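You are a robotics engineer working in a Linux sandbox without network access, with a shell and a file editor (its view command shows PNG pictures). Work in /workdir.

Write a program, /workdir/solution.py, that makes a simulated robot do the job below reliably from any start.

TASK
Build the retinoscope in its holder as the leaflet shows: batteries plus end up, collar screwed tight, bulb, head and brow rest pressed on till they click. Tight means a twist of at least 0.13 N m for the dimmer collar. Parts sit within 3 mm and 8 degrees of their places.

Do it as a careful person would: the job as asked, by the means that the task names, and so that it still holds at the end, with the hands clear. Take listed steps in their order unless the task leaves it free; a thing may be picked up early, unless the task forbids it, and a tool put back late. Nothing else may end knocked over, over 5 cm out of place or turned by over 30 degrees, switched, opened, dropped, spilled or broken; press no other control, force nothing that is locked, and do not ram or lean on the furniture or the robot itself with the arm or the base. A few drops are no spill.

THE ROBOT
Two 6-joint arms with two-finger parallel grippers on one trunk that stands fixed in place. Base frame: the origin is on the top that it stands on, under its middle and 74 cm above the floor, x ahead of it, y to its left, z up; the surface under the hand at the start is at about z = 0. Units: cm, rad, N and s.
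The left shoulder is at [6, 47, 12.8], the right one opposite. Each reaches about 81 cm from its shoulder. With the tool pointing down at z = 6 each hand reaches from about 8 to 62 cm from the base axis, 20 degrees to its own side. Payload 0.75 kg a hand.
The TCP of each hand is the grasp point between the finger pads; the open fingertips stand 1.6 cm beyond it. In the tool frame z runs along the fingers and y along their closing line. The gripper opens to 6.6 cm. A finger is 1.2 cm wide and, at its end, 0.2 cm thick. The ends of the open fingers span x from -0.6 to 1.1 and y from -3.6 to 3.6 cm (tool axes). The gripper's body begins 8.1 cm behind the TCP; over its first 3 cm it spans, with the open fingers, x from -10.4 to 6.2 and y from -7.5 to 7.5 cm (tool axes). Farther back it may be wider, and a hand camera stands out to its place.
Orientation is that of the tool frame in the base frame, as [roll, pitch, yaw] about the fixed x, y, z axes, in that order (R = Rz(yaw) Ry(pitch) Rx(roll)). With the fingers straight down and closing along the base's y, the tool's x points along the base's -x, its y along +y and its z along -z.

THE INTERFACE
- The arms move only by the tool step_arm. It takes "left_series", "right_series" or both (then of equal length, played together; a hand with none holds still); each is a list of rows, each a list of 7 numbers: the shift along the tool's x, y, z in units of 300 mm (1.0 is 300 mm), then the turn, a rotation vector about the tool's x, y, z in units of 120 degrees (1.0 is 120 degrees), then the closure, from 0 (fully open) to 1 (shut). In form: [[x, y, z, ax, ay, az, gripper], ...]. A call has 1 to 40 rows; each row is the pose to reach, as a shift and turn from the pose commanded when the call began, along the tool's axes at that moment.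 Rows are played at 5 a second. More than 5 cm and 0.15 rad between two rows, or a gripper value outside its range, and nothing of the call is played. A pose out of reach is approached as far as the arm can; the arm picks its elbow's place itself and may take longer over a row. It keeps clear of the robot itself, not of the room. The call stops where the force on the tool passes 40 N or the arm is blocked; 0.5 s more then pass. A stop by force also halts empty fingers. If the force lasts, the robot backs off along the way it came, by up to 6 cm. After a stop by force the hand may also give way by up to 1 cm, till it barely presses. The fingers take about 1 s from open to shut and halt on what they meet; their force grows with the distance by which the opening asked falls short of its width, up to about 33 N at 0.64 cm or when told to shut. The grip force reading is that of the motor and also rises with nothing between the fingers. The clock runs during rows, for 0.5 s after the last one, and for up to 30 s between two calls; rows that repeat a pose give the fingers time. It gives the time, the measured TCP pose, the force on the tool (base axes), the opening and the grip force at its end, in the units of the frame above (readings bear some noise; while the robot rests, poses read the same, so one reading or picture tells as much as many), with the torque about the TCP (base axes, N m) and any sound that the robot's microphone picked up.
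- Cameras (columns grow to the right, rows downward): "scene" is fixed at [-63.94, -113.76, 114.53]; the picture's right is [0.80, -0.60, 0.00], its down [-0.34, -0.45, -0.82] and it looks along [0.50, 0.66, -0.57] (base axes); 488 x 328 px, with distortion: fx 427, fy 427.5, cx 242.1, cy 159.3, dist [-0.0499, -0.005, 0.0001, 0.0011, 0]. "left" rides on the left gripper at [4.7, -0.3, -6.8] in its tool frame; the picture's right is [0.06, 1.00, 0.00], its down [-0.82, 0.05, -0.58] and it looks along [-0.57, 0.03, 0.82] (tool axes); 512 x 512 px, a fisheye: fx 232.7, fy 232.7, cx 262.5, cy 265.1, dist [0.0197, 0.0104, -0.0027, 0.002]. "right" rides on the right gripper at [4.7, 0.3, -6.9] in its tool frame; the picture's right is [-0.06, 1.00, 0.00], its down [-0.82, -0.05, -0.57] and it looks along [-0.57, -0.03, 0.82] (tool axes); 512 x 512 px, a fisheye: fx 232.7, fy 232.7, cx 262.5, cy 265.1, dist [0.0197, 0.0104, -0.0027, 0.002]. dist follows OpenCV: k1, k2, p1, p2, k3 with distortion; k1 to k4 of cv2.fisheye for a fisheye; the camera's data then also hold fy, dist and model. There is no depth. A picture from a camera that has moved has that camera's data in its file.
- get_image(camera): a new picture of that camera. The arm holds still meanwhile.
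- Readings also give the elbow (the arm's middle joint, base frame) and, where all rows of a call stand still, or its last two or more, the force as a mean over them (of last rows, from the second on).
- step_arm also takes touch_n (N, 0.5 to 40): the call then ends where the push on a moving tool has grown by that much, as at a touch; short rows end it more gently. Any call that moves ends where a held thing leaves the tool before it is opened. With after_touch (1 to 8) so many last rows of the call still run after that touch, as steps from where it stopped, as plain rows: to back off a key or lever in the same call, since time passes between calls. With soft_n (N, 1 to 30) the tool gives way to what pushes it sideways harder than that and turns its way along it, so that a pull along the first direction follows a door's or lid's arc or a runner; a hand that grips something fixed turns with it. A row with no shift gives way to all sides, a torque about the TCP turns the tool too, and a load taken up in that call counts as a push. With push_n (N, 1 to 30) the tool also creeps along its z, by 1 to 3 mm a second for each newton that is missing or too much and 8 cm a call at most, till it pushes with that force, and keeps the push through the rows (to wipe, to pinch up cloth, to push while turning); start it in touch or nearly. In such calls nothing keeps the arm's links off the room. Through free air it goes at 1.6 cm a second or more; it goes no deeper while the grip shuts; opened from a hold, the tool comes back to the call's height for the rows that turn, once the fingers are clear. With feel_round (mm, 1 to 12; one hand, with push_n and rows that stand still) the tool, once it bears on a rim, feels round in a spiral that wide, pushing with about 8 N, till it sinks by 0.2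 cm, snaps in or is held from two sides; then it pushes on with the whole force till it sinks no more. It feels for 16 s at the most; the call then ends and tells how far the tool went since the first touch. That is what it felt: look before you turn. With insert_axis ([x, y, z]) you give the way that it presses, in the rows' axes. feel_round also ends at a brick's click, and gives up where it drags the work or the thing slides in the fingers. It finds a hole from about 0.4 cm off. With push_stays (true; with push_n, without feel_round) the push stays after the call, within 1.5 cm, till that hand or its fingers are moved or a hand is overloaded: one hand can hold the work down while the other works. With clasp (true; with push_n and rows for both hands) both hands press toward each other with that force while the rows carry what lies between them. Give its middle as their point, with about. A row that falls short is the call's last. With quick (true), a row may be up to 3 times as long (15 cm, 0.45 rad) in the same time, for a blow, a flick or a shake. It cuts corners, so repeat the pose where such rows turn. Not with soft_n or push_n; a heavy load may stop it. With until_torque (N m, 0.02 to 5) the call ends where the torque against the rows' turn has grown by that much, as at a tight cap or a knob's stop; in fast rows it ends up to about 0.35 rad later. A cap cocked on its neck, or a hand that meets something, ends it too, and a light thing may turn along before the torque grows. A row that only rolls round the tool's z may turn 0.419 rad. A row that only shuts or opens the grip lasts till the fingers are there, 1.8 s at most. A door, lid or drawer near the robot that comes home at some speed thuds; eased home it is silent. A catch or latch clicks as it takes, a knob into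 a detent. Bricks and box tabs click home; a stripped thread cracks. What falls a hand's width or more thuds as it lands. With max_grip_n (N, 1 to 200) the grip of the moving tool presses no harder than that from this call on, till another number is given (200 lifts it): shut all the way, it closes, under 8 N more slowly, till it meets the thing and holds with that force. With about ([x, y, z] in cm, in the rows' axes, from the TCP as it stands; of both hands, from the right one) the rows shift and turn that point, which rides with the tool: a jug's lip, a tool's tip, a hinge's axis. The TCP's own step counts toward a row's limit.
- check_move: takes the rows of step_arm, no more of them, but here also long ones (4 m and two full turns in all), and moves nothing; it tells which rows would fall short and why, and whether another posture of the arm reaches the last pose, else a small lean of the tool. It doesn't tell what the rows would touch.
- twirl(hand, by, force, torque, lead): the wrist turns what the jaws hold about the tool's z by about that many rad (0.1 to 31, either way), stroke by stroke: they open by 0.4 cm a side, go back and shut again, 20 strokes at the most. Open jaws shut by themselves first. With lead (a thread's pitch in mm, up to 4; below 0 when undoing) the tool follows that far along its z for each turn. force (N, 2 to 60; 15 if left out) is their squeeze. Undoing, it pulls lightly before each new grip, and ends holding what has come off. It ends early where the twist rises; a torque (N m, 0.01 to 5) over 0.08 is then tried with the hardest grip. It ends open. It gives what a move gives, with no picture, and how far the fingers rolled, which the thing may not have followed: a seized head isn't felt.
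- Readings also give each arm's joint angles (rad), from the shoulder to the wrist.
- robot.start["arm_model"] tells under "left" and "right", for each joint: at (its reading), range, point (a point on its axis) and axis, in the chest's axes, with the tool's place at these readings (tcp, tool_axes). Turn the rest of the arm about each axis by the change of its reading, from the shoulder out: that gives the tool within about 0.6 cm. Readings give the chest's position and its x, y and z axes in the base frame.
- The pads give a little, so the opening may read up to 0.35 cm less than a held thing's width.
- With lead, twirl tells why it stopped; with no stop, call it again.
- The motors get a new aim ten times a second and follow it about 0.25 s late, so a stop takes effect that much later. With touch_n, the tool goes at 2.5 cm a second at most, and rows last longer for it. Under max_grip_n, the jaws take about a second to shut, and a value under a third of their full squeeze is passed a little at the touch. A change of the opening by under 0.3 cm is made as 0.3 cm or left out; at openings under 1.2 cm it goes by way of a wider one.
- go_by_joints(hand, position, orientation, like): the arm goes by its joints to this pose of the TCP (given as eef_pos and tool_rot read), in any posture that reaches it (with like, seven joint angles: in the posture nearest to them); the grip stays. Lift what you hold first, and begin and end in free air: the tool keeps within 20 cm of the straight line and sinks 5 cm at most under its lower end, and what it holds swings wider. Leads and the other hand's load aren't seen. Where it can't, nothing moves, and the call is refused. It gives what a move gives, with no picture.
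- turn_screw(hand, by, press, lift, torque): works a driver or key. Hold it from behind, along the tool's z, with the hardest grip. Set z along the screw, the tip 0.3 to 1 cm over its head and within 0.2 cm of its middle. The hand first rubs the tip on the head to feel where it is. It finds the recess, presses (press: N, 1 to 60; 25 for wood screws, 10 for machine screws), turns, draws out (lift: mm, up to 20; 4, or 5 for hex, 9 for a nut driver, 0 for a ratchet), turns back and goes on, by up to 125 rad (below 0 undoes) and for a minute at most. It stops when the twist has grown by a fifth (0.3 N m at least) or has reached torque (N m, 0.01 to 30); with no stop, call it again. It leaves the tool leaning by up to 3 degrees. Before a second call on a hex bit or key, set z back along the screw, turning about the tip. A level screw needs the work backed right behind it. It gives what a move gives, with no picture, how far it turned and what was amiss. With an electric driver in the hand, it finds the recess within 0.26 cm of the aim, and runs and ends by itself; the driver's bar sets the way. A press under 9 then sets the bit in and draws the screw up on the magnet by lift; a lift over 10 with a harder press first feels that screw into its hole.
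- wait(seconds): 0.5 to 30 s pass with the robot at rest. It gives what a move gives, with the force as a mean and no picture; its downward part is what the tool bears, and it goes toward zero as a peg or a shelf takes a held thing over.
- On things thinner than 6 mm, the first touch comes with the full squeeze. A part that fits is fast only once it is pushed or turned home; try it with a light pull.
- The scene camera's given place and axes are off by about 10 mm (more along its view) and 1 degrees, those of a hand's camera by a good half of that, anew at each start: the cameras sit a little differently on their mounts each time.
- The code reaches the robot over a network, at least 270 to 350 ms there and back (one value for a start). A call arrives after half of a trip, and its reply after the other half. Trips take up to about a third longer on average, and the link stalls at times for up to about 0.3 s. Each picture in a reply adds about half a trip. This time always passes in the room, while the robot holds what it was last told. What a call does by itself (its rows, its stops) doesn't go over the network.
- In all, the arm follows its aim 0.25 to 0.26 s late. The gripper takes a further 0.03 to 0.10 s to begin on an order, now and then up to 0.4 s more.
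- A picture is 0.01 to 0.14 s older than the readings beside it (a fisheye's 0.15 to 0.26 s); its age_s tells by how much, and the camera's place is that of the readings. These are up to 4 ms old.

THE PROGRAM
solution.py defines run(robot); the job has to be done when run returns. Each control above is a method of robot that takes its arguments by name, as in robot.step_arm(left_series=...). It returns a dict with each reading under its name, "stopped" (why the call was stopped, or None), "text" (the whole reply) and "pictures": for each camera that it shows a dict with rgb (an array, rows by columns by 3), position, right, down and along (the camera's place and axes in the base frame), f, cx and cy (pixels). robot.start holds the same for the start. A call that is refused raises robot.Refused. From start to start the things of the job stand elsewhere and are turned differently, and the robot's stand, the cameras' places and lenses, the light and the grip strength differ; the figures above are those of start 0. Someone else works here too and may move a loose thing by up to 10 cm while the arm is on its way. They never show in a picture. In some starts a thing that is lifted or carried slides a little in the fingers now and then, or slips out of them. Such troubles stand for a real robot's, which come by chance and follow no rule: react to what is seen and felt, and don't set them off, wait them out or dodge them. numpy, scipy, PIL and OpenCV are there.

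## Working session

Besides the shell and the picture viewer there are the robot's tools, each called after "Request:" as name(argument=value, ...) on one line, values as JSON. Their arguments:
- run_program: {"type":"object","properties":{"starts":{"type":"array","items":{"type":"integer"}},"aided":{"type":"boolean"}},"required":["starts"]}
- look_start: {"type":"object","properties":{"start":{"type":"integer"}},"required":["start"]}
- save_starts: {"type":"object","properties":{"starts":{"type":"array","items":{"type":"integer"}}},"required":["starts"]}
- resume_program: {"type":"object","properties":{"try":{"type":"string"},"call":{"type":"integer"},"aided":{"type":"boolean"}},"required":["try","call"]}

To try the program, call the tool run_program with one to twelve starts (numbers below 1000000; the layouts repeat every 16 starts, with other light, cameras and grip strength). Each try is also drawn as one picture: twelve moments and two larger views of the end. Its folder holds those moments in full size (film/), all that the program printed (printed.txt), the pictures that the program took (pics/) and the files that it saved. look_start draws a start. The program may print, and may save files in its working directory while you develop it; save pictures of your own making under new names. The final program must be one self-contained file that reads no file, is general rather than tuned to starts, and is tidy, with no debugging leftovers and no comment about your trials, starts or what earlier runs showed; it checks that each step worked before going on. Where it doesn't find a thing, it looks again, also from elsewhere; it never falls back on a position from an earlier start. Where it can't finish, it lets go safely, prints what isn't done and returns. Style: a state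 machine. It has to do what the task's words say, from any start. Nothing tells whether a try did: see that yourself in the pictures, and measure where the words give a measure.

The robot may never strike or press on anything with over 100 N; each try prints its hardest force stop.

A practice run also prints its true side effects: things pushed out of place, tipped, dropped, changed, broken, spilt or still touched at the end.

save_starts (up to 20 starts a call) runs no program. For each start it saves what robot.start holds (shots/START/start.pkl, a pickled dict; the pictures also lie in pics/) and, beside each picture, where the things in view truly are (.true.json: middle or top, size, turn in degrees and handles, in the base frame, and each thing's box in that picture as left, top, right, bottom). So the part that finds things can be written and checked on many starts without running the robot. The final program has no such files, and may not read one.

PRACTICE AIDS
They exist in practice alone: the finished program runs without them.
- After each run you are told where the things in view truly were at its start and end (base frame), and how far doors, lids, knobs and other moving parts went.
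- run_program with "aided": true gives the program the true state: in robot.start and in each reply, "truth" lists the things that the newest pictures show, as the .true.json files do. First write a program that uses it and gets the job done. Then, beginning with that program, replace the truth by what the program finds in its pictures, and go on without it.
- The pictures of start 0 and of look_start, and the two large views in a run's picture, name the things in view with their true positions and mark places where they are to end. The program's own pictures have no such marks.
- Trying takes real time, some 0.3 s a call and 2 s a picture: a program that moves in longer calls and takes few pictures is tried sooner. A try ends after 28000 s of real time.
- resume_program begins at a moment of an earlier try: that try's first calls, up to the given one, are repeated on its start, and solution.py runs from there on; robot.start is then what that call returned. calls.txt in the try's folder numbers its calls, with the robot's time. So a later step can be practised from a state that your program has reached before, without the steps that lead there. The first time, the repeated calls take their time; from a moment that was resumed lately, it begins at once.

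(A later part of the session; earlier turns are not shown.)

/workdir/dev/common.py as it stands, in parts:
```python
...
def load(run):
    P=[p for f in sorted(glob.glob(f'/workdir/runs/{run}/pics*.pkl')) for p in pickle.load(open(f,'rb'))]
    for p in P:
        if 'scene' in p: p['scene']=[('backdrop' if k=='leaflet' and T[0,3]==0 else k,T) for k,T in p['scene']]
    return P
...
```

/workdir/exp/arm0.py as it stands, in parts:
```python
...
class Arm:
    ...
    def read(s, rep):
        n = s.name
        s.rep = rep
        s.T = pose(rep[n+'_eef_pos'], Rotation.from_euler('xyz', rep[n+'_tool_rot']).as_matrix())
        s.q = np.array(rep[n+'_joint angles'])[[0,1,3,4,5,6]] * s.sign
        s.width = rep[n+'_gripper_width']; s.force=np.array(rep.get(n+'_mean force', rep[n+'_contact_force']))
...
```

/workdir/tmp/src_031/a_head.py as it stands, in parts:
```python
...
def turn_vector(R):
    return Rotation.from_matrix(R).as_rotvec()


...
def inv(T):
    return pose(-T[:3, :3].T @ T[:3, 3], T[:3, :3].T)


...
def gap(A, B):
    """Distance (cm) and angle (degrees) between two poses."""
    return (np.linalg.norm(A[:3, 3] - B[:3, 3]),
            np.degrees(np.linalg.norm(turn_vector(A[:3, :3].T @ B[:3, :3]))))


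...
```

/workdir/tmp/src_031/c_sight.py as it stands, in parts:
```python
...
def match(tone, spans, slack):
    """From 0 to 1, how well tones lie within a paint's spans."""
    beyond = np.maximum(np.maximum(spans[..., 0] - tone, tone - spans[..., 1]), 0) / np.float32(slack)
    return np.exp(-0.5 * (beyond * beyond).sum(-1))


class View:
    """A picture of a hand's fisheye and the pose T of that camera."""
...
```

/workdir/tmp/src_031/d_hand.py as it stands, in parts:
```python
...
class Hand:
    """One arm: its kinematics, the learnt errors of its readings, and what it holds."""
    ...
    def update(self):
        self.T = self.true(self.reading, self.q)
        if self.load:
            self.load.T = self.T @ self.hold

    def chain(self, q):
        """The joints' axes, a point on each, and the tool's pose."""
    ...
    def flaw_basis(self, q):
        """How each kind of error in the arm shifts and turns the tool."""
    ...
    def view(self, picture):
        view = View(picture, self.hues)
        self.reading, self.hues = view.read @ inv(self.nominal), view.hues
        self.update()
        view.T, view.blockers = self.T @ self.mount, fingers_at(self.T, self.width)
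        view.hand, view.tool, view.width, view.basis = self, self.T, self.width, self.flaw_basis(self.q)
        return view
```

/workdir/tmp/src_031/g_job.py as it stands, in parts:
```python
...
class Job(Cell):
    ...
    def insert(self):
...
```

```bash
cd /workdir; awk '/^== locate battery/{f=1} f' runs/031_start53/printed.txt | cut -c1-220 | head -62; sed -n '/def follow/,/def approach/p' src/d_hand.py
```

```text
== locate battery t144 call 61
  #18 r arm 0.10/0.1 marks [0.60 0.55] w6.58
  #19 r arm 0.05/0.1 marks [0.52 0.48] w6.58
  found 0.59 0.59 battery [8.2 -13.8 3.3] y129 t0 /y73 t0 err [0.10 -0.09 0.03]
== pick battery t156 call 65
  leg r 9/9->74/10 w2.6 c0.2 final
  #20 r arm 0.05/0.1 marks [0.50 0.63] w3.88
     refit 0.02/0.3 0.56 battery [8.3 -13.8 3.3] y129 t0 /y73 t0 err [0.11 -0.11 0.03]
     approach [-0.11 0.02 0.08] 0.2
     glide [0.02 -0.00 0.00] 0.1 F[-0 1 4]
== carry battery t178 call 77
  #21 r arm 0.03/0.1 marks [0.51 0.62] w2.44
     mv 0.10/0.1 sup 34 0.51 battery [8.2 -13.7 7.6] y129 t0 /y72 t0 err [0.03 -0.07 0.14]
      ~180  stop 4 (right hand): the held thing left the tool
!! SETBACK battery: the right hand did not get to its place
== recover battery t180 call 79
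== search battery t189 call 83
  marks afresh False True [0.47 0.41]
  marks [15.0 -14.5 1.4] y-89 [19.7 7.1 1.7] y119 gauge [ 0.69  0.28 -0.02]
  parts sleeve [15.0 -8.5 2.3] t0 0.56 | battery [6.6 -9.1 2.2] t93 0.40 | battery [15.0 -14.5 3.3] t1 0.42 | head [4.7 -21.7 1.9] t100 0.56 | collar [21.0 -14.4 2.3] t0 0.36 | bulb [10.2 -9.6 1.3] t90 0.37 | brow rest [
== locate battery t231 call 102
  #30 r arm 0.12/0.1 marks [0.54 0.70] w6.56
  #31 r arm 0.03/0.2 marks [0.48 0.00] w6.56
  found 0.39 0.59 battery [6.6 -9.0 2.1] y-151 t90 /y29 t90 err [-0.04 -0.04 0.02]
== pick battery t256 call 106
  leg l -61/-4->29/-4 w2.6 c0.8 stage t89 [12 19]
  #32 l arm 0.05/0.2 marks [0.50 0.40] w3.90
     refit 0.03/0.5 0.39 battery [6.5 -8.9 2.1] y-150 t90 /y29 t90 err [-0.05 -0.02 0.02]
  weak sleeve 0 0.11
     approach [-0.06 -0.03 0.18] 0.2
     glide [-0.08 -0.12 0.64] 0.4 F[0 -6 -0]
     glide [-0.05 -0.04 0.25] 0.3 F[1 -12 2]
== carry battery t321 call 130
  #33 l arm 0.07/0.1 marks [0.63 0.39] w2.44
     mv 0.05/1.2 sup 28 0.38 battery [6.5 -8.9 5.7] y-151 t89 /y29 t90 err [0.02 -0.08 0.08]
  #34 l arm 0.14/0.2 marks [0.12 0.26] w2.44
     mv 0.14/1.0 sup 27 0.37 battery [9.9 18.2 4.1] y-60 t88 /y119 t90 err [-0.20 0.03 -0.00]
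     mv 0.03/0.3 sup 19 0.63 handle [19.7 7.1 6.6] y-60 t0 /y-61 t0 err [-0.00 0.13 0.02]
     height 3.97 rise -0.00
== set_down battery t327 call 133
     approach [-0.02 -0.04 0.01] 0.1
     glide [-0.14 -0.04 0.19] 0.5 F[-0 1 11]
== locate battery t344 call 143
  #35 l arm 0.09/0.1 marks [0.47 0.36] w6.60
  #36 l arm 0.23/0.2 marks [0.52 0.28] w6.60
  found 0.39 0.56 battery [9.9 17.7 1.1] y-60 t89 /y119 t90 err [-0.15 -0.00 -0.19]
== pick battery t361 call 149
  leg l -150/-43->-148/45 w2.6 c1.8 final
  #37 l arm 0.16/0.3 marks [0.51 0.40] w3.90
     refit 0.02/0.3 0.52 battery [10.0 17.7 1.1] y-60 t89 /y119 t90 err [-0.14 0.00 -0.19]
     approach [-0.01 -0.05 0.07] 0.3
     glide [-0.02 -0.03 0.12] 0.2 F[-1 -1 4]
== carry battery t386 call 161
  #38 l arm 0.17/0.1 marks [0.16 0.31] w2.44
     mv 0.15/1.2 sup 36 0.46 battery [9.9 17.9 5.2] y-59 t90 /y120 t90 err [-0.16 0.08 -0.06]
      ~389  stop 4 (left hand): the held thing left the tool
!! SETBACK battery: the left hand did not get to its place
== recover battery t389 call 163
== search battery t397 call 167
  marks afresh False True [0.47 0.41]
  marks [15.0 -14.4 1.4] y-89 [19.6 7.1 1.7] y119 gauge [ 0.63  0.29 -0.02]
  parts sleeve [14.9 -8.4 2.3] t0 0.55 | battery [9.0 18.7 1.3] t90 0.39 | battery [15.0 -14.4 3.3] t0 0.43 | head [4.6 -21.7 1.9] t92 0.49 | bulb [10.1 -9.6 1.4] t90 0.46 | brow rest [15.3 -21.1 1.7] t0 0.44 | collar [2
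    def follow(self, path, rest=2, ahead=True, **options):
        """Go along a path of joint angles, and rest for some rows."""
        path = list(path) + [path[-1]] * rest
        while True:
            reply, path = self.call(self.rows(path[:40], ahead), **options), path[40:]
            if reply['stopped'] or not path:
                return reply

    def line(self, T, step=2.0):
        """The joint angles along a straight move."""
        length, twist = gap(self.T, T)
        count = int(max(length / step, twist / (2.5 * step))) + 1
        return [self.joints(blend(self.T, T, (k + 1) / count)) for k in range(count)]

    def sweep(self, q0, q1, step=2.8):
        """The joint angles along a move by the joints, easing in and out."""
        poses = [self.chain(q0 + (q1 - q0) * s)[2] for s in np.linspace(0, 1, 9)]
        rate = max(max(d / step, a / (2.2 * step)) for d, a in map(gap, poses, poses[1:])) * 8
        count = int(max(rate, abs(q1 - q0).max() / 0.15)) + 1
        shares = np.cumsum([0.5] + [1] * (count - 1) + [0.5]) / count
        return [q0 + (q1 - q0) * s for s in shares]

    def move(self, T, step=2.0, **options):
        return self.follow(self.line(T, step), **options)

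    def glide(self, T, step=0.25, **options):
        """Go on the way the hand was going, so that friction stays as it is and the move comes out exact."""
        return self.move(T, step, ahead=False, **options)

    def approach(self, T, back, point, within=0.07):
```

```bash
cd /workdir; awk '/^== locate brow/{f=1} f' runs/031_start57/printed.txt | cut -c1-170 | awk '/^== carry/{n++} n>=2' | grep -v "^== \(loc\|pick\)" | head -75; sed -n '/def approach/,/def roll/p' src/d_hand.py
```

```text
== carry brow rest t1404 call 557
  #110 r arm 0.15/0.1 marks [0.51 0.34] w4.11
     mv 0.14/0.9 sup 22 0.43 brow rest [29.1 -14.4 4.7] y29 t89 /y30 t90 err [-0.19 -0.10 0.07]
  #111 r arm 0.25/0.1 marks [0.00 0.00] w4.11
     mv 0.30/0.1 sup 23 0.47 brow rest [20.5 12.5 23.7] y50 t1 /y50 t1 err [0.04 -0.04 -0.07]
     mv 0.11/0.3 sup 38 0.37 head [20.0 12.5 17.5] y47 t0 /y49 t0 err [0.05 -0.08 -0.07]
     height 22.90 rise -0.09
== insert brow rest t1412 call 560
     approach [0.02 -0.01 -0.03] 0.2
     glide [-0.02 -0.06 0.69] 0.7 F[10 16 3]
     wiggle [-0.23 0.08 21.01] F11 w4.29
     wiggle [-0.13 -0.01 21.01] F13 w4.29
     wiggle [-0.06 0.02 20.98] F11 w4.29
     wiggle [-0.00 0.02 21.01] F11 w4.29
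     wiggle [0.14 -0.01 21.01] F12 w4.29
     wiggle [-0.14 -0.00 21.00] F13 w4.29
     wiggle [0.12 0.02 21.01] F13 w4.29
     wiggle [0.08 -0.01 21.00] F12 w4.29
  #112 r arm 0.26/0.1 marks [0.00 0.00] w4.29
     mv 0.28/0.5 sup 23 0.45 brow rest [20.0 12.0 21.8] y48 t0 /y49 t1 err [0.03 -0.07 -0.04]
     mv 0.20/0.5 sup 32 0.32 head [19.9 12.4 17.5] y47 t1 /y49 t1 err [-0.03 0.04 -0.10]
     height 21.07 rise -0.13
== withdraw brow rest t1450 call 575
== carry brow rest t1454 call 577
  #113 r arm 0.24/0.0 marks [0.00 0.00] w4.29
     mv 0.24/0.5 sup 26 0.51 brow rest [20.1 11.8 24.1] y48 t1 /y49 t2 err [0.01 -0.11 0.03]
  #114 r arm 0.24/0.1 marks [0.00 0.00] w4.29
     mv 0.25/0.3 sup 25 0.48 brow rest [19.9 12.5 24.0] y50 t2 /y51 t0 err [0.10 -0.08 0.05]
     mv 0.06/0.2 sup 38 0.37 head [20.0 12.5 17.6] y47 t0 /y49 t0 err [0.04 -0.07 -0.01]
     height 23.16 rise -0.03
== insert brow rest t1456 call 580
     approach [-0.07 -0.06 0.08] 0.2
     glide [-0.14 -0.02 0.69] 0.8 F[12 19 5]
     wiggle [-0.21 0.11 21.09] F11 w4.29
     wiggle [-0.16 0.03 21.08] F12 w4.29
     wiggle [-0.14 0.03 21.06] F12 w4.29
     wiggle [0.06 0.00 21.05] F14 w4.29
     wiggle [0.02 -0.01 21.06] F11 w4.29
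     wiggle [0.04 -0.00 21.06] F11 w4.29
     wiggle [0.09 0.01 21.07] F12 w4.29
     wiggle [-0.18 -0.03 21.06] F13 w4.29
  #115 r arm 0.24/0.1 marks [0.00 0.61] w4.29
     mv 0.24/0.2 sup 25 0.50 brow rest [20.1 12.3 21.9] y48 t0 /y49 t2 err [0.07 -0.14 0.04]
     mv 0.16/0.5 sup 31 0.30 head [20.1 12.6 17.5] y47 t0 /y49 t0 err [-0.06 0.04 -0.07]
     height 21.11 rise -0.09
== withdraw brow rest t1509 call 605
== carry brow rest t1514 call 607
  #116 r arm 0.27/0.0 marks [0.00 0.00] w4.29
     mv 0.24/0.6 sup 22 0.44 brow rest [20.7 12.0 24.0] y48 t1 /y49 t3 err [0.10 -0.13 0.03]
  #117 r arm 0.25/0.0 marks [0.00 0.00] w4.29
     mv 0.23/0.6 sup 24 0.47 brow rest [20.1 12.6 24.2] y49 t3 /y50 t0 err [0.01 -0.07 0.04]
     mv 0.05/0.2 sup 35 0.34 head [20.0 12.5 17.6] y47 t0 /y49 t0 err [0.04 -0.05 0.00]
     height 23.34 rise -0.02
== insert brow rest t1516 call 610
     approach [-0.02 0.11 -0.69] 0.6
     glide [-0.13 0.02 0.38] 0.4 F[12 20 3]
     wiggle [-0.19 0.04 21.13] F11 w4.29
     wiggle [-0.16 0.02 21.12] F13 w4.29
     wiggle [-0.02 0.07 21.09] F12 w4.29
     wiggle [-0.15 0.02 21.10] F12 w4.29
     wiggle [0.03 -0.01 21.13] F14 w4.29
     wiggle [0.04 0.00 21.12] F13 w4.29
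     wiggle [-0.11 0.02 21.12] F13 w4.29
     wiggle [0.18 -0.06 21.12] F12 w4.29
  #118 r arm 0.26/0.1 marks [0.00 0.58] w4.29
     mv 0.24/0.5 sup 24 0.47 brow rest [19.9 12.4 21.9] y48 t0 /y49 t3 err [0.01 -0.12 0.07]
     mv 0.11/0.7 sup 33 0.31 head [20.0 12.6 17.5] y47 t0 /y50 t0 err [-0.06 0.03 -0.08]
     height 21.15 rise -0.10
== withdraw brow rest t1561 call 630
== carry brow rest t1565 call 632
  #119 r arm 0.28/0.1 marks [0.00 0.00] w4.29
     mv 0.26/0.8 sup 24 0.48 brow rest [20.2 12.2 23.9] y48 t1 /y49 t4 err [-0.04 -0.10 0.14]
  #120 r arm 0.27/0.1 marks [0.00 0.00] w4.29
     mv 0.27/0.6 sup 25 0.49 brow rest [20.0 12.6 24.2] y50 t5 /y51 t0 err [0.02 -0.07 0.15]
     mv 0.07/0.3 sup 36 0.34 head [20.0 12.5 17.6] y47 t0 /y49 t0 err [-0.04 -0.06 0.04]
    def approach(self, T, back, point, within=0.07):
        """Come to T against the direction back, till that point of the tool is on the line of approach."""
        for start in (1.9, 1.5, 1.5, 1.5):
            self.move(shifted(T, (start + 0.7) * back), 0.9, rest=0)
            for share in (start, 0.9, 0.4, 0):
                self.glide(shifted(T, share * back), 0.3, rest=1)
            if np.linalg.norm(cross(carry(self.T, point) - carry(T, point), back)) < within:
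                break
            within += 0.015

    def bear(self, T, point, force, rows=3):
        """Aim for T, and so much farther as makes that point of the tool push down harder by force."""
        J, q = self.jacobian(self.q), self.solve(self.reading)
        torques = J.T @ np.r_[-EZ, cross(self.T[:3, :3] @ point, -EZ)] * force / 100
        change = GIVE * torques + self.joints(T) - self.joints(self.T)
        return self.follow([q + change * (k + 1) / rows for k in range(rows)], ahead=False)

    def relax(self, share=1.0):
        """Bring the aim that share of the way back to where the tool is, so that it presses less or not at all."""
        q, lag = self.solve(self.reading), self.lag()
        self.follow([q - lag * share * k / 4 for k in range(1, 5)], ahead=False)

    def wiggle(self, T, point, degrees):
        """Bearing down lightly, slide that point of the tool to where T has it, twisting to and fro about it."""
        T = shifted(T, (carry(self.T, point) - carry(T, point)) * EZ)
        path = [turned(blend(self.T, T, min(k / 4, 1)), about(EZ, degrees * np.sin(k * np.pi / 4)), carry(T, point))
                for k in range(1, 13)]
        self.follow([self.joints(P) for P in path], rest=1, ahead=False, push_n=2, insert_axis=(-self.T[2, :3]).tolist())

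    def roll(self, by, step, **options):
```

```bash
cd /workdir; export OMP_NUM_THREADS=1 OPENBLAS_NUM_THREADS=1
cat > tmp/t.py <<'E'
import sys; sys.path.insert(0,'dev')
from td import *
P=load('031_start57')
for i in range(109,123):
    p=P[i]; tool=p['T']@inv(p['mount']); t0=p['before'][0]@inv(p['mount'])
    tr=[o['centre'] for o in p['truth'] if 'brow' in o['name']]
    print(i,p['tag'][:6],'q',p['q'].round(2),'F',np.round(p['force']),'read',p['tool'][:3,3].round(2),'before-read',(t0-p['tool'])[:3,3].round(2),'after-read',(tool-p['tool'])[:3,3].round(2),'truth-read',(tr[0]-p['tool'][:3,3]).round(2))
E
python tmp/t.py; sed -n '1,/def follow/p' src/d_hand.py
```

```text
109 pick b q [ 1.2   0.46  1.5  -0.35  1.43 -0.82] F [-3. -7.  1.] read [ 27.41 -10.57   7.32] before-read [ 0.07 -0.7   0.21] after-read [ 0.06 -0.69  0.19] truth-read [ 2.19 -3.53 -6.62]
110 carry  q [ 1.15  0.44  1.61 -0.36  1.35 -0.84] F [ 0. -0. -6.] read [ 28.64 -12.9    5.69] before-read [ 0.04 -0.7   0.19] after-read [ 0.05 -0.71  0.19] truth-read [ 0.86 -1.3  -0.99]
111 carry  q [ 1.03  0.82  0.6   1.1   1.47 -1.38] F [ 1. -0.  3.] read [21.16 12.43 24.48] before-read [ 0.14 -0.58  0.18] after-read [ 0.14 -0.57  0.2 ] truth-read [-0.56  0.27 -0.68]
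112 insert q [ 1.04  0.74  0.82  1.09  1.39 -1.48] F [ 9. 14. 12.] read [20.62 11.88 22.51] before-read [ 0.12 -0.51  0.27] after-read [ 0.12 -0.54  0.31] truth-read [-0.52  0.32 -0.61]
113 carry  q [ 1.04  0.73  0.74  1.06  1.42 -1.42] F [-11. -17.  -5.] read [20.78 11.66 24.83] before-read [ 0.12 -0.56  0.26] after-read [ 0.12 -0.56  0.26] truth-read [-0.48  0.34 -0.73]
114 carry  q [ 1.04  0.8   0.63  1.11  1.46 -1.39] F [-12. -19.  -5.] read [20.61 12.43 24.71] before-read [ 0.14 -0.59  0.25] after-read [ 0.14 -0.58  0.27] truth-read [-0.61  0.27 -0.71]
115 insert q [ 1.04  0.76  0.76  1.07  1.4  -1.46] F [ 9. 14. 13.] read [20.72 12.25 22.57] before-read [ 0.12 -0.54  0.3 ] after-read [ 0.12 -0.56  0.33] truth-read [-0.52  0.35 -0.67]
116 carry  q [ 1.03  0.76  0.68  1.04  1.44 -1.4 ] F [-10. -16.  -5.] read [21.36 11.85 24.72] before-read [ 0.12 -0.59  0.28] after-read [ 0.12 -0.59  0.28] truth-read [-0.56  0.35 -0.72]
117 carry  q [ 1.03  0.81  0.62  1.1   1.46 -1.39] F [-3. -5. -1.] read [20.84 12.5  24.84] before-read [ 0.14 -0.6   0.29] after-read [ 0.14 -0.6   0.3 ] truth-read [-0.54  0.3  -0.64]
118 insert q [ 1.05  0.75  0.76  1.05  1.4  -1.45] F [ 9. 14. 12.] read [20.6  12.22 22.56] before-read [ 0.13 -0.56  0.33] after-read [ 0.13 -0.56  0.37] truth-read [-0.5   0.38 -0.66]
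119 carry  q [ 1.04  0.76  0.68  1.02  1.44 -1.39] F [-12. -19.  -6.] read [20.85 12.05 24.58] before-read [ 0.13 -0.58  0.33] after-read [ 0.13 -0.58  0.33] truth-read [-0.45  0.35 -0.78]
120 carry  q [ 1.04  0.81  0.61  1.1   1.47 -1.38] F [ -7. -12.  -3.] read [20.7  12.52 24.8 ] before-read [ 0.15 -0.61  0.34] after-read [ 0.13 -0.62  0.33] truth-read [-0.6   0.28 -0.7 ]
121 insert q [ 1.05  0.75  0.74  1.02  1.41 -1.43] F [ 7. 13. 11.] read [20.82 11.94 22.62] before-read [ 0.1  -0.58  0.36] after-read [ 0.12 -0.58  0.38] truth-read [-0.52  0.36 -0.72]
122 locate q [ 0.8  -0.24  2.24  0.28  0.74 -0.65] F [2. 0. 3.] read [ 26.89 -20.16  12.83] before-read [-0.14 -0.4   0.16] after-read [-0.15 -0.4   0.08] truth-read [  2.41   6.46 -12.13]


# ---------------------------------------------------------------- arms

UPPER, FORE, HAND, OPEN = np.array([6.0, 0, 30]), 30.0, 19.97, 6.6
CROOK = np.arctan2(UPPER[0], UPPER[2])
GIVE = np.array([13, 6.3, 5.3, 27, 11, 0]) * 1e-3       # rad that a joint trails for each N m
DRAG = np.array([[0.07, 0.9, 0.85, 0.06, 0.17, 0],      # N m of friction, turning forward and back
                 [0.07, 1.8, 1.1, 0.06, 0.17, 0]])
FLAWS = np.r_[[0.03] * 6, 0.3, 0.25, 0.15, [0.005] * 3, [0.1] * 3, [0.004] * 3, 0.002, 0.005, 0.015, 0.015]


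def dearth(value, least, ample):
    """A cost that is 0 where value is ample, 1 where it is the least allowed, and endless below that."""
    return np.where(value < least, np.inf, np.maximum((ample - value) / (ample - least), 0) ** 2)


def nudged(T, motion):
    return pose(T[:3, 3] + motion[:3], turn(motion[3:]) @ T[:3, :3])


class Hand:
    """One arm: its kinematics, the learnt errors of its readings, and what it holds."""

    def __init__(self, robot, name):
        self.robot, self.name = robot, name
        model = robot.start['arm_model'][name]
        joints = [0, 1, 3, 4, 5, 6]
        self.shoulder = np.array(model['point'][1]) + robot.start['chest position']
        self.signs = np.ones(6) if name == 'right' else np.array([-1, 1, 1, -1, 1, -1.0])
        self.limits = np.array(model['range'])[joints]
        self.flaws, self.doubt = np.zeros(len(FLAWS)), np.diag(FLAWS ** 2)
        self.closure, self.load, self.hold, self.clicks = 0.0, None, None, 0
        self.shunned = []       # poses at which something went wrong
        self.note(robot.start)
        self.nominal = inv(self.reading) @ View(robot.start['pictures'][name]).read
        self.mount, self.hues = self.nominal, 0

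    def note(self, reply):
        """Take in the readings of a reply."""
        def value(key):
            return np.array(reply[f'{self.name}_{key}'], float)
        self.reading = pose(value('eef_pos'), Rotation.from_euler('xyz', value('tool_rot')).as_matrix())
        self.q = value('joint angles')[[0, 1, 3, 4, 5, 6]] * self.signs
        self.width, self.torque = float(value('gripper_width')), value('ft_torque')
        self.force = value('mean force' if f'{self.name}_mean force' in reply else 'contact_force')
        self.update()

    def update(self):
        self.T = self.true(self.reading, self.q)
        if self.load:
            self.load.T = self.T @ self.hold

    def chain(self, q):
        """The joints' axes, a point on each, and the tool's pose."""
        A = turn(EZ * q[0])
        B, C = A @ turn(EY * q[1]), A @ turn(EY * (q[1] + q[2]))
        D = C @ turn(EZ * q[3])
        E = D @ turn(EY * q[4])
        elbow = self.shoulder + B @ UPPER
        wrist = elbow + FORE * C[:, 2]
        return (np.array([EZ, A[:, 1], A[:, 1], C[:, 2], D[:, 1], E[:, 2]]),
                np.array([self.shoulder, self.shoulder, elbow, wrist, wrist, wrist]),
                pose(wrist + HAND * E[:, 2], E @ turn(EZ * q[5])))

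    def jacobian(self, q):
        axes, points, T = self.chain(q)
        return np.c_[cross(axes, T[:3, 3] - points), axes].T

    def solve(self, T):
        """The joint angles for poses as read, with the wrist bent forward; out of reach the elbow is straight."""
        w = T[..., :3, 3] - HAND * T[..., :3, 2] - self.shoulder
        upper, span = np.linalg.norm(UPPER), np.linalg.norm(w, axis=-1)
        bend = np.arccos(np.clip((span ** 2 - upper ** 2 - FORE ** 2) / (2 * upper * FORE), -1, 1))
        rise = np.arccos(w[..., 2] / span) - np.arctan2(FORE * np.sin(bend), upper + FORE * np.cos(bend))
        waist = np.arctan2(w[..., 1], w[..., 0])
        x, y, z = np.moveaxis(T[..., :3, :3], -2, 0)
        c, s = np.cos(waist)[..., None], np.sin(waist)[..., None]
        x, y = c * x + s * y, c * y - s * x
        c, s = np.cos(rise + bend)[..., None], np.sin(rise + bend)[..., None]
        x, z = c * x - s * z, c * z + s * x
        return np.stack([waist, rise - CROOK, bend + CROOK, np.arctan2(y[..., 2], x[..., 2]),
                         np.arccos(np.clip(z[..., 2], -1, 1)), np.arctan2(z[..., 1], -z[..., 0])], -1)

    def strain(self, T):
        """How awkward poses are: near the end of the reach, a straight wrist, a joint's stop or an earlier mishap."""
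        q = self.solve(T) - self.flaws[:6]
        room = np.minimum(q - self.limits[:, 0], self.limits[:, 1] - q).min(-1)
        unlike = [(((T - other) * [2, 2, 2, 0.2]) ** 2).sum((-1, -2)) for other in self.shunned]
        return dearth(q[..., 2] - CROOK, 0.3, 0.65) + dearth(q[..., 4], 0.3, 0.65) + dearth(room, 0.12, 0.4) \
            + dearth(-abs(q[..., 3]), -2.3, -1.5) + 3 * np.exp(-np.array(unlike) / 2).sum(0)

    def flaw_basis(self, q):
        """How each kind of error in the arm shifts and turns the tool."""
        axes, points, T = self.chain(q)
        p, R, none = T[:3, 3], T[:3, :3], np.zeros((3, 3))
        J = np.c_[cross(axes, p - points), axes].T
        centres = np.array([(points[1] + points[2]) / 2, (points[2] + points[3]) / 2, points[3] + R @ [-1, 0, 6]])
        sag = [0.08 * cross(-EZ, axes[j]) @ (centres[min(j, 3) - 1:] - points[j]).sum(0) for j in (1, 2, 3, 4)]
        return np.block([[J[:3], R, none, np.eye(3), cross(np.eye(3), p - self.shoulder).T, J[:3, 1:5] * sag],
                         [J[3:], none, R, none, np.eye(3), J[3:, 1:5] * sag]])

    def true(self, reading, q):
        return nudged(reading, self.flaw_basis(q) @ self.flaws)

    def joints(self, T):
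        """The joint angles that truly bring the tool to T."""
        q = self.solve(T)
        for _ in range(3):
            q = self.solve(nudged(T, -self.flaw_basis(q) @ self.flaws))
        return q

    def lag(self):
        """How far each joint's aim is ahead of it, from the motors' torques."""
        axes, points, _ = self.chain(self.q)
        torques = np.r_[cross(axes[:3], points[3] - points[:3]) @ self.force / 100, axes[3:] @ self.torque]
        return -GIVE * torques

    def rows(self, path, ahead=True):
        """Rows that lead the joints along a path, each aim ahead of its joint by what friction takes."""
        start = self.solve(self.reading)
        lag, trail, rows = self.lag(), start.copy(), []
        aim = nudged(self.reading, self.jacobian(start) @ lag)
        for q in path:
            if ahead:
                lag = np.where(q > trail + 0.0015, np.maximum(lag, GIVE * DRAG[0]), lag)
                lag = np.where(q < trail - 0.0015, np.minimum(lag, -GIVE * DRAG[1]), lag)
                trail = np.clip(trail, q - 0.0015, q + 0.0015)
            D = inv(aim) @ nudged(self.chain(q)[2], self.jacobian(q) @ lag)
            rows.append(np.r_[D[:3, 3] / 30, turn_vector(D[:3, :3]) / np.radians(120), self.closure].tolist())
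        return rows

    def call(self, rows, **options):
        reply = self.robot.step_arm(**{self.name + '_series': rows}, **options)
        self.note(reply)
        heard = str(reply.get('heard'))
        self.clicks += heard.count('snap') + heard.count('click') - heard.count('pop')
        return reply

    def follow(self, path, rest=2, ahead=True, **options):
```

```bash
cd /workdir; export OMP_NUM_THREADS=1 OPENBLAS_NUM_THREADS=1; sed -n '/def roll/,$p' src/d_hand.py
cat > tmp/t.py <<'E'
import sys; sys.path.insert(0,'dev')
from td import *
P=load('031_start57')
h=Hand.__new__(Hand); h.shoulder=np.array([6,-47,12.8])
for i in range(109,121):
    p=P[i]; a=h.flaw_basis(p['q'])@p['flaws']; b=h.flaw_basis(p['q'])@P[i+1]['flaws']
    print(i,a[:3].round(2),b[:3].round(2), (inv(p['tool'])@View(p).read)[:3,3].round(2))
E
python tmp/t.py; sed -n '558,563p' runs/031_start57/calls.txt | cut -c1-200; ls runs/031_start57 | head -20
```

```text
    def roll(self, by, step, **options):
        shares = np.minimum(np.arange(1, abs(by) / step + 3) * step / abs(by), 1)
        return self.call([[0] * 5 + [by * share / np.radians(120), self.closure] for share in shares], **options)

    def grip(self, width, force=200, rest=1):
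        if width < OPEN or self.width < OPEN - 0.2:
            self.closure = float(np.clip(1 - width / OPEN, 0, 1))
            self.call([[0] * 6 + [self.closure]] * (1 + rest), max_grip_n=force)

    def picture(self):
        return self.robot.get_image(camera=self.name)['pictures'][self.name]

    def view(self, picture):
        view = View(picture, self.hues)
        self.reading, self.hues = view.read @ inv(self.nominal), view.hues
        self.update()
        view.T, view.blockers = self.T @ self.mount, fingers_at(self.T, self.width)
        view.hand, view.tool, view.width, view.basis = self, self.T, self.width, self.flaw_basis(self.q)
        return view
109 [ 0.07 -0.7   0.21] [ 0.06 -0.69  0.19] [ 4.65  0.18 -6.73]
110 [ 0.04 -0.7   0.19] [ 0.05 -0.71  0.19] [ 4.65  0.18 -6.73]
111 [ 0.14 -0.58  0.18] [ 0.14 -0.57  0.2 ] [ 4.65  0.18 -6.73]
112 [ 0.12 -0.51  0.27] [ 0.12 -0.54  0.31] [ 4.65  0.18 -6.73]
113 [ 0.12 -0.56  0.26] [ 0.12 -0.56  0.26] [ 4.65  0.18 -6.73]
114 [ 0.14 -0.59  0.25] [ 0.14 -0.58  0.27] [ 4.65  0.18 -6.73]
115 [ 0.12 -0.54  0.3 ] [ 0.12 -0.56  0.33] [ 4.65  0.18 -6.73]
116 [ 0.12 -0.59  0.28] [ 0.12 -0.59  0.28] [ 4.65  0.18 -6.73]
117 [ 0.14 -0.6   0.29] [ 0.14 -0.6   0.3 ] [ 4.65  0.18 -6.73]
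118 [ 0.13 -0.56  0.33] [ 0.13 -0.56  0.37] [ 4.65  0.18 -6.73]
119 [ 0.13 -0.58  0.33] [ 0.13 -0.58  0.33] [ 4.65  0.18 -6.73]
120 [ 0.15 -0.61  0.34] [ 0.13 -0.62  0.33] [ 4.65  0.18 -6.73]
558 1404.3 s get_image
559 1412.0 s step_arm
560 1412.3 s get_image
561 1413.8 s step_arm
562 1415.2 s step_arm
563 1417.0 s step_arm
calls.txt
film
film.png
pics
pics00.pkl
pics01.pkl
pics02.pkl
pics03.pkl
printed.txt
solution.py
```

```bash
cd /workdir; export OMP_NUM_THREADS=1 OPENBLAS_NUM_THREADS=1
cat > tmp/t.py <<'E'
import sys,re; sys.path.insert(0,'dev')
from td import *
P=load('031_start57')
h=Hand.__new__(Hand); h.shoulder=np.array([6,-47,12.8])
arm={int(a):float(b) for a,b in re.findall(r'#(\d+) . arm ([\d.]+)',open('runs/031_start57/printed.txt').read())}
for i in list(range(84,126)):
    p=P[i]
    if p['hand']!='right': continue
    T=h.chain(p['q'])[2]; print(i,p['tag'][:8],arm.get(i),(p['tool']-T)[:3,3].round(2),'in tool',(inv(T)@p['tool'])[:3,3].round(2),'%.2f'%gap(T,p['tool'])[1],p['q'].round(2),p.get('age_s'))
print(P[0].keys())
E
python tmp/t.py
```

```text
91 locate h 0.24 [-0.02 -0.21  0.01] in tool [ 0.1   0.18 -0.06] 0.03 [ 0.93 -0.27  2.32  0.45  1.12 -1.79] 0.218
92 locate h 0.12 [-0.09  0.01  0.02] in tool [ 0.08  0.02 -0.06] 0.14 [ 1.89 -0.14  2.19 -0.46  1.23  2.04] 0.212
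102 locate b 0.11 [-0.12 -0.03 -0.08] in tool [ 0.14 -0.03  0.03] 0.07 [ 1.51 -0.36  2.45 -0.51  1.04  1.74] 0.193
103 locate b 0.17 [-0.01 -0.22 -0.01] in tool [ 0.12  0.19 -0.04] 0.13 [ 0.53 -0.15  2.25  0.41  1.22 -2.18] 0.215
104 pick bro 0.09 [-0.08 -0.09  0.03] in tool [0.09 0.08 0.03] 0.16 [ 1.24  0.38  1.79 -0.22  1.61 -0.27] 0.215
105 carry br 0.11 [-0.1  -0.09  0.02] in tool [0.09 0.1  0.04] 0.10 [ 1.2   0.3   1.96 -0.24  1.53 -0.28] 0.193
106 carry br 0.21 [-0.02 -0.22 -0.02] in tool [ 0.14  0.12 -0.12] 0.13 [ 0.56  0.34  2.03  1.04  1.04 -2.23] 0.197
107 locate b 0.21 [-0.02 -0.25 -0.03] in tool [ 0.13  0.22 -0.03] 0.13 [ 0.61  0.28  1.58  0.4   1.41 -2.01] 0.198
108 locate b 0.09 [-0.11  0.01 -0.01] in tool [ 0.1   0.01 -0.04] 0.13 [ 1.35  0.01  1.96 -0.49  1.07  1.53] 0.198
109 pick bro 0.12 [-0.14 -0.16  0.02] in tool [0.07 0.2  0.  ] 0.06 [ 1.2   0.46  1.5  -0.35  1.43 -0.82] 0.187
110 carry br 0.15 [-0.11 -0.14  0.06] in tool [ 0.08  0.16 -0.03] 0.12 [ 1.15  0.44  1.61 -0.36  1.35 -0.84] 0.196
111 carry br 0.25 [ 0.04 -0.27 -0.16] in tool [ 0.23  0.19 -0.12] 0.23 [ 1.03  0.82  0.6   1.1   1.47 -1.38] 0.214
112 insert b 0.26 [ 0.   -0.24 -0.06] in tool [ 0.12  0.18 -0.12] 0.12 [ 1.04  0.74  0.82  1.09  1.39 -1.48] 0.214
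113 carry br 0.24 [ 0.01 -0.27 -0.06] in tool [ 0.13  0.19 -0.14] 0.11 [ 1.04  0.73  0.74  1.06  1.42 -1.42] 0.19
114 carry br 0.24 [ 0.04 -0.24 -0.09] in tool [ 0.16  0.16 -0.13] 0.19 [ 1.04  0.8   0.63  1.11  1.46 -1.39] 0.193
115 insert b 0.24 [-0.03 -0.27 -0.04] in tool [ 0.1   0.22 -0.12] 0.09 [ 1.04  0.76  0.76  1.07  1.4  -1.46] 0.213
116 carry br 0.27 [ 0.06 -0.23 -0.1 ] in tool [ 0.17  0.14 -0.13] 0.10 [ 1.03  0.76  0.68  1.04  1.44 -1.4 ] 0.209
117 carry br 0.25 [-0.04 -0.24 -0.  ] in tool [ 0.05  0.21 -0.11] 0.17 [ 1.03  0.81  0.62  1.1   1.46 -1.39] 0.199
118 insert b 0.26 [ 0.06 -0.29 -0.1 ] in tool [ 0.2   0.18 -0.16] 0.19 [ 1.05  0.75  0.76  1.05  1.4  -1.45] 0.198
119 carry br 0.28 [-0.03 -0.25 -0.09] in tool [ 0.14  0.21 -0.09] 0.09 [ 1.04  0.76  0.68  1.02  1.44 -1.39] 0.194
120 carry br 0.27 [ 0.04 -0.25 -0.09] in tool [ 0.16  0.16 -0.14] 0.08 [ 1.04  0.81  0.61  1.1   1.47 -1.38] 0.207
121 insert b 0.26 [ 0.03 -0.28 -0.03] in tool [ 0.13  0.19 -0.17] 0.12 [ 1.05  0.75  0.74  1.02  1.41 -1.43] 0.21
122 locate b 0.2 [-0.14 -0.14  0.01] in tool [ 0.15  0.09 -0.09] 0.14 [ 0.8  -0.24  2.24  0.28  0.74 -0.65] 0.204
123 locate b 0.1 [ 0.06 -0.03  0.04] in tool [-0.05  0.05 -0.03] 0.08 [ 1.06  0.32  1.56 -0.14  1.35  2.33] 0.185
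124 pick bro 0.07 [-0.06 -0.01  0.04] in tool [ 0.04 -0.01 -0.06] 0.14 [ 1.25  0.12  2.03 -0.55  0.87  1.52] 0.215
125 carry br 0.09 [-0.15 -0.01  0.01] in tool [ 0.13  0.   -0.07] 0.04 [ 1.18  0.18  2.   -0.55  0.81  1.47] 0.195
dict_keys(['position', 'right', 'down', 'along', 'f', 'cx', 'cy', 'fy', 'dist', 'model', 'age_s', 'rgb', 'tag', 'hand', 'tool', 'q', 'width', 'truth', 'force', 'mount', 'T', 'scene', 'clock', 'flaws', 'load', 'before', 'target'])
```

```bash
cd /workdir; export OMP_NUM_THREADS=1 OPENBLAS_NUM_THREADS=1
cat > tmp/t.py <<'E'
import sys,re; sys.path.insert(0,'dev')
from td import *
for d in sorted(glob.glob('runs/031_start*')):
  P=load(d[5:])
  for hand,y in (('left',47),('right',-47)):
    h=Hand.__new__(Hand); h.shoulder=np.array([6,y,12.8]); Q=[p for p in P if p['hand']==hand]
    F=np.array([h.chain(p['q'])[2] for p in Q]); R=np.array([p['tool'] for p in Q])
    dp=(R-F)[:,:3,3]; A=np.vstack([np.c_[np.eye(3),T[:3,:3]] for T in F]); x=np.linalg.lstsq(A,dp.ravel(),rcond=None)[0]; res=(dp.ravel()-A@x).reshape(-1,3)
    dr=np.degrees([turn_vector(a[:3,:3]@b[:3,:3].T) for a,b in zip(R,F)]); xr=np.linalg.lstsq(A,dr.ravel(),rcond=None)[0]
    print(d[-2:],hand[0],len(Q),'base',x[:3].round(2),'tool',x[3:].round(2),'res',res.std(0).round(3),'max %.2f'%abs(res).max(),'rot',xr.round(2),(dr.ravel()-A@xr).std().round(2))
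E
python tmp/t.py; python - <<'E'
import pickle,glob
for f in sorted(glob.glob('/workdir/shots/*/start.pkl'))[:3]:
    s=pickle.load(open(f,'rb')); print(s['chest position'],s['chest axes'], s['arm_model']['right']['point'][1], s['right_eef_pos'], s['arm_model']['right']['tcp'])
E
```

```text
35 l 14 base [-0.03  0.03  0.07] tool [-0.02 -0.    0.05] res [0.03 0.01 0.04] max 0.07 rot [ 0.03 -0.07 -0.    0.03 -0.01 -0.04] 0.05
35 r 75 base [ 0.02  0.02 -0.07] tool [ 0.04 -0.07 -0.06] res [0.03 0.02 0.04] max 0.08 rot [ 0.02 -0.07 -0.    0.05  0.01  0.05] 0.05
36 l 39 base [-0.05  0.01 -0.02] tool [-0.03  0.05 -0.02] res [0.03 0.02 0.04] max 0.08 rot [-0.04 -0.12  0.04 -0.04  0.11 -0.02] 0.05
36 r 69 base [ 0.05  0.03 -0.1 ] tool [ 0.05 -0.08 -0.09] res [0.03 0.02 0.03] max 0.09 rot [-0.03 -0.11  0.01 -0.01  0.06  0.08] 0.05
45 l 49 base [ 0.02 -0.   -0.02] tool [ 0.02  0.01 -0.02] res [0.03 0.02 0.04] max 0.10 rot [-0.02 -0.06 -0.06 -0.01  0.04 -0.05] 0.05
45 r 48 base [-0.08 -0.   -0.06] tool [-0.07 -0.02 -0.09] res [0.03 0.03 0.03] max 0.08 rot [-0.02 -0.05 -0.04 -0.02 -0.04 -0.01] 0.05
47 l 68 base [0.03 0.03 0.  ] tool [0.03 0.01 0.02] res [0.03 0.02 0.04] max 0.11 rot [ 0.1  -0.07  0.04  0.1  -0.05  0.05] 0.05
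47 r 47 base [-0.08 -0.02 -0.09] tool [-0.07 -0.03 -0.06] res [0.03 0.02 0.03] max 0.08 rot [ 0.09 -0.05  0.05  0.09 -0.02  0.09] 0.05
48 l 40 base [0.   0.09 0.02] tool [-0.01 -0.06  0.02] res [0.03 0.02 0.04] max 0.08 rot [ 0.04  0.06  0.09  0.01 -0.09  0.03] 0.05
48 r 71 base [-0.   -0.11 -0.05] tool [ 0.    0.06 -0.06] res [0.03 0.02 0.04] max 0.09 rot [ 0.05  0.06  0.05  0.06 -0.1   0.13] 0.05
49 l 42 base [-0.03  0.01 -0.02] tool [-0.06  0.05 -0.01] res [0.03 0.02 0.04] max 0.09 rot [ 0.01 -0.09 -0.02  0.05  0.04 -0.08] 0.05
49 r 74 base [ 0.02  0.03 -0.07] tool [ 0.07 -0.06 -0.07] res [0.03 0.02 0.03] max 0.09 rot [ 0.03 -0.09 -0.01 -0.01  0.04  0.02] 0.05
50 l 57 base [0.03 0.   0.  ] tool [ 0.02  0.04 -0.02] res [0.03 0.02 0.03] max 0.07 rot [-0.07 -0.01  0.05 -0.02 -0.03  0.  ] 0.05
50 r 65 base [-0.08 -0.03 -0.08] tool [-0.08 -0.   -0.07] res [0.03 0.02 0.03] max 0.10 rot [-0.05 -0.01  0.01 -0.03 -0.02 -0.  ] 0.05
53 l 47 base [0.02 0.07 0.02] tool [ 0.07 -0.05  0.02] res [0.02 0.02 0.03] max 0.08 rot [ 0.03  0.01 -0.04  0.   -0.11 -0.1 ] 0.05
53 r 64 base [-0.04 -0.09 -0.05] tool [-0.05  0.04 -0.03] res [0.03 0.02 0.03] max 0.09 rot [ 0.03 -0.   -0.05 -0.01  0.01  0.  ] 0.04
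54 l 48 base [ 0.02  0.04 -0.  ] tool [ 0.05  0.   -0.05] res [0.03 0.02 0.03] max 0.07 rot [-0.01  0.09 -0.14  0.01 -0.15 -0.14] 0.05
54 r 47 base [-0.08 -0.09 -0.1 ] tool [-0.08  0.05 -0.1 ] res [0.03 0.02 0.04] max 0.08 rot [-0.01  0.1  -0.11  0.01 -0.07  0.01] 0.05
57 l 64 base [-0.01  0.09 -0.03] tool [-0.   -0.03 -0.03] res [0.03 0.02 0.04] max 0.10 rot [ 0.03  0.04  0.06  0.03 -0.08  0.05] 0.06
57 r 69 base [-0.   -0.11 -0.08] tool [ 0.04  0.1  -0.1 ] res [0.03 0.02 0.04] max 0.10 rot [ 0.02  0.02  0.04  0.01 -0.04  0.08] 0.06
59 l 51 base [-0.03 -0.01  0.03] tool [-0.01  0.03  0.03] res [0.02 0.02 0.04] max 0.10 rot [-0.04  0.02  0.06 -0.04 -0.09  0.01] 0.05
59 r 54 base [-0.01  0.02 -0.05] tool [ 0.   -0.08 -0.05] res [0.03 0.02 0.04] max 0.09 rot [-0.05  0.02 -0.03 -0.04 -0.12  0.09] 0.05
60 l 14 base [ 0.02 -0.01 -0.01] tool [ 0.02  0.01 -0.04] res [0.02 0.02 0.04] max 0.06 rot [-0.05  0.02  0.01 -0.01 -0.08  0.01] 0.04
60 r 91 base [-0.07 -0.01 -0.08] tool [-0.08 -0.04 -0.06] res [0.02 0.02 0.03] max 0.11 rot [-0.03  0.02 -0.06 -0.09 -0.06 -0.02] 0.05
[0.03, 0.01, 12.78] [[1.0, 0.0004, 0.0], [-0.0004, 1.0, 0.0], [0.0, 0.0, 1.0]] [6.0, -47.0, 0.0] [28.27, -37.7, 25.56] [28.25, -37.7, 12.76]
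[-0.01, 0.0, 12.8] [[1.0, 0.0, 0.0], [0.0, 1.0, 0.0], [0.0, 0.0, 1.0]] [6.0, -47.0, 0.0] [28.44, -30.7, 31.68] [28.43, -30.7, 18.89]
[0.0, 0.01, 12.81] [[1.0, 0.0, 0.0], [0.0, 1.0, 0.0], [0.0, 0.0, 1.0]] [6.0, -47.0, 0.0] [35.97, -45.56, 24.2] [35.96, -45.56, 11.41]
```

```bash
cd /workdir; export OMP_NUM_THREADS=1 OPENBLAS_NUM_THREADS=1
python - <<'E'
import sys; sys.path.insert(0,'dev'); from ed import *
sub('src/d_hand.py',"""        self.reading, self.hues = view.read @ inv(self.nominal), view.hues
        self.update()
""","""        self.hues = view.hues
""")
E
cat > dev/heights.py <<'E'
import re,glob,sys,collections
H=collections.defaultdict(list)
for f in sorted(sum([glob.glob('runs/%s_start*/printed.txt'%a) for a in sys.argv[1:]],[])):
    blocks=re.split(r'\n(?=== )',open(f).read())
    for a,b in zip(blocks,blocks[1:]):
        m=re.match(r'== insert (.*) t\d',a)
        if m:
            h=re.findall(r'height ([\d.]+)',a)
            if h: H[m[1]].append((float(h[-1]),('w' if b.startswith('== with') else 'r' if b.startswith('== rec') else '')+('!' if 'SETBACK' in b and b.startswith('== check') and 'wrong way' not in b else '')))
for k,v in H.items(): print(k,' '.join('%.2f%s'%x for x in sorted(v)))
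E
python dev/heights.py 030 031
```

```text
handle 1.06 1.12 1.17 1.17 1.19 1.22 1.22 1.24 1.24 1.25 1.25 1.27 1.27 1.28 1.29 1.30 1.33 1.34 1.34 1.39 1.40 1.45 1.51
battery 8.76 9.23 9.29 9.30 9.34 9.37 9.39 9.40 9.44 9.46 9.48 9.50 9.50 9.51 9.53 9.54 9.54 9.55 9.56 9.56 9.57 9.60 9.62 9.62 9.64 9.65 9.66 9.66 9.68 9.68 9.69 9.69 9.71 9.72 9.73 9.73 9.74 9.75 9.79 9.82 9.88 9.90 10.01 10.13 10.15 10.57
collar 11.17 11.23 11.27 11.28 11.29 11.29 11.30 11.32 11.32 11.40 11.42 11.43 11.44 11.44 11.46 11.47 11.48 11.48 11.49 11.50 11.51 11.53 11.60 11.70!
bulb 13.02 13.09 13.09 13.11 13.13 13.13 13.14 13.15 13.15 13.16 13.16 13.17 13.17 13.17 13.18 13.18 13.19 13.21 13.23 13.27 13.27 13.33 13.38
sleeve 12.39 12.47 12.48 12.49 12.49 12.51 12.52 12.54 12.55 12.56 12.57 12.58 12.58 12.58 12.59 12.59 12.59 12.60 12.62 12.65 12.69 12.71 12.83
head 13.93 14.07 14.08 14.11 14.12 14.12 14.13 14.21 14.26 14.28 14.29 14.29 14.30 14.30 14.31 14.31 14.32 14.32 14.33 14.35 14.36 14.36 14.43
brow rest 20.32 20.35 20.36 20.38 20.40 20.41 20.41 20.41 20.43 20.44 20.46 20.48 20.51 20.53 20.55 20.56 20.58 20.59 20.60 20.61 20.62 20.62 20.63 20.65 20.66 20.73 20.74! 21.07w 21.11w 21.15w 21.16w
```

```bash
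cd /workdir; grep -B14 -A3 "fingers did not get round" runs/031_start48/printed.txt | cut -c1-170;  grep -B14 -A6 "fingers did not get round" runs/031_start60/printed.txt | cut -c1-170; grep -B9 -A3 "not held as it should" runs/031_start36/printed.txt | cut -c1-270; grep -B6 -A4 "something else" runs/031_start36/printed.txt | cut -c1-270
```

```text
== set_down handle t145 call 50
     approach [-0.01 -0.04 0.05] 0.2
     glide [-0.21 -0.09 0.16] 0.9 F[12 -13 5]
== locate handle t163 call 60
  #15 l arm 0.10/0.2 marks [0.46 0.44] w6.58
  #16 l arm 0.14/0.1 marks [0.51 0.36] w6.58
  found 0.40 0.20 handle [27.9 -3.0 5.3] y163 t0 /y46 t0 err [0.15 0.07 -0.04]
== pick handle t175 call 65
  leg l 73/0->-80/0 w3.2 c0.1 final
  #17 l arm 0.10/0.1 marks [0.51 0.46] w4.46
     refit 0.10/0.6 0.41 handle [27.8 -3.0 5.3] y163 t0 /y46 t0 err [0.04 0.02 -0.05]
     approach [-0.05 0.07 0.04] 0.5
     glide [0.19 -0.27 0.03] 0.5 F[2 -5 4]
     glide [-0.05 0.26 -0.74] 0.8 F[6 -13 1]
!! SETBACK handle: the fingers did not get round it
== recover handle t206 call 80
== search handle t214 call 84
  route 11s n33 [1.2 3.5 14.9 7.6 -2.9]
  #76 r arm 0.08/0.1 marks [0.66 0.37] w6.59
  #77 r arm 0.03/0.0 marks [0.47 0.45] w6.59
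  mounted 0.47 z14.02 aside 0.10 head [15.9 -2.7 17.5] y43 t1 /y43 t0 err [0.08 -0.01 -0.09]
== locate brow rest t1085 call 470
  #78 r arm 0.05/0.1 marks [0.49 0.47] w6.59
  #79 r arm 0.13/0.1 marks [0.70 0.00] w6.59
  facing -0.66 sum 0.33 FLIPPED brow rest [6.0 -31.6 1.5] y-88 t90 /y-90 t90 err [0.38 -0.14 0.03]
  found 0.44 0.52 brow rest [6.0 -31.6 1.5] y-88 t90 /y-90 t90 err [0.38 -0.14 0.03]
== pick brow rest t1105 call 475
  leg r 91/-19->-30/-20 w1.8 c3.9 stage t89 [28 -4]
  #80 r arm 0.11/0.2 marks [0.63 0.54] w3.10
     refit 0.07/1.2 0.44 brow rest [6.0 -31.5 1.5] y-87 t90 /y-90 t90 err [0.42 -0.10 0.03]
     approach [-0.02 -0.08 -0.06] 0.3
     glide [0.11 0.17 0.42] 0.7 F[-1 2 25]
!! SETBACK brow rest: the fingers did not get round it
== recover brow rest t1142 call 484
== search brow rest t1157 call 490
  marks afresh False True [0.57 0.38]
  marks [13.4 -23.6 1.4] y-86 [15.9 -2.8 1.7] y42 gauge [ 0.2  -0.3  -0.02]
  parts brow rest [6.0 -31.1 1.5] t90 0.46 |
== locate brow rest t1199 call 509
  #34 r arm 0.17/0.2 marks [0.54 0.51] w6.60
  #35 r arm 0.16/0.1 marks [0.52 0.00] w6.60
  found 0.31 0.37 collar [20.4 -14.6 2.3] y-26 t0 /y-90 t0 err [0.18 -0.00 0.03]
== pick collar t378 call 159
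  leg r 93/9->76/10 w1.7 c0.9 final
  #36 r arm 0.16/0.3 marks [0.63 0.50] w3.00
     refit 0.03/0.1 0.43 collar [20.4 -14.5 2.3] y-26 t0 /y-90 t0 err [0.19 0.02 0.03]
     approach [-0.05 -0.11 0.06] 0.2
     glide [-0.12 0.07 -0.08] 0.0 F[1 1 5]
!! SETBACK collar: not held as it should be
== recover collar t405 call 169
== search collar t414 call 173
  marks afresh False True [0.50 0.41]
     roll 0.02 [17.69 7.03 12.52] q0.93 M0.27 w3.57
== locate bulb t752 call 310
  #54 r arm 0.03/0.1 marks [0.45 0.41] w6.58
  #55 r arm 0.25/0.1 marks [0.55 0.38] w6.58
  found 0.40 0.28 bulb [8.3 -8.7 2.6] y0 t2 /y-90 t0 err [0.11 -0.13 0.09]
  weak head 5 0.05 GONE
!! SETBACK bulb: something else has been moved
== search bulb t771 call 315
  marks afresh False True [0.49 0.40]
  marks [14.4 -14.6 1.4] y-89 [17.6 6.8 1.7] y-43 gauge [ 0.04  0.23 -0.02]
  parts sleeve [14.3 -8.5 2.3] t0 0.44 | head [16.3 -12.5 2.4] t89 0.49 | brow rest [5.6 -15.0 1.5] t89 0.48 | bulb [8.4 -8.6 2.4] t0 0.30 |
```

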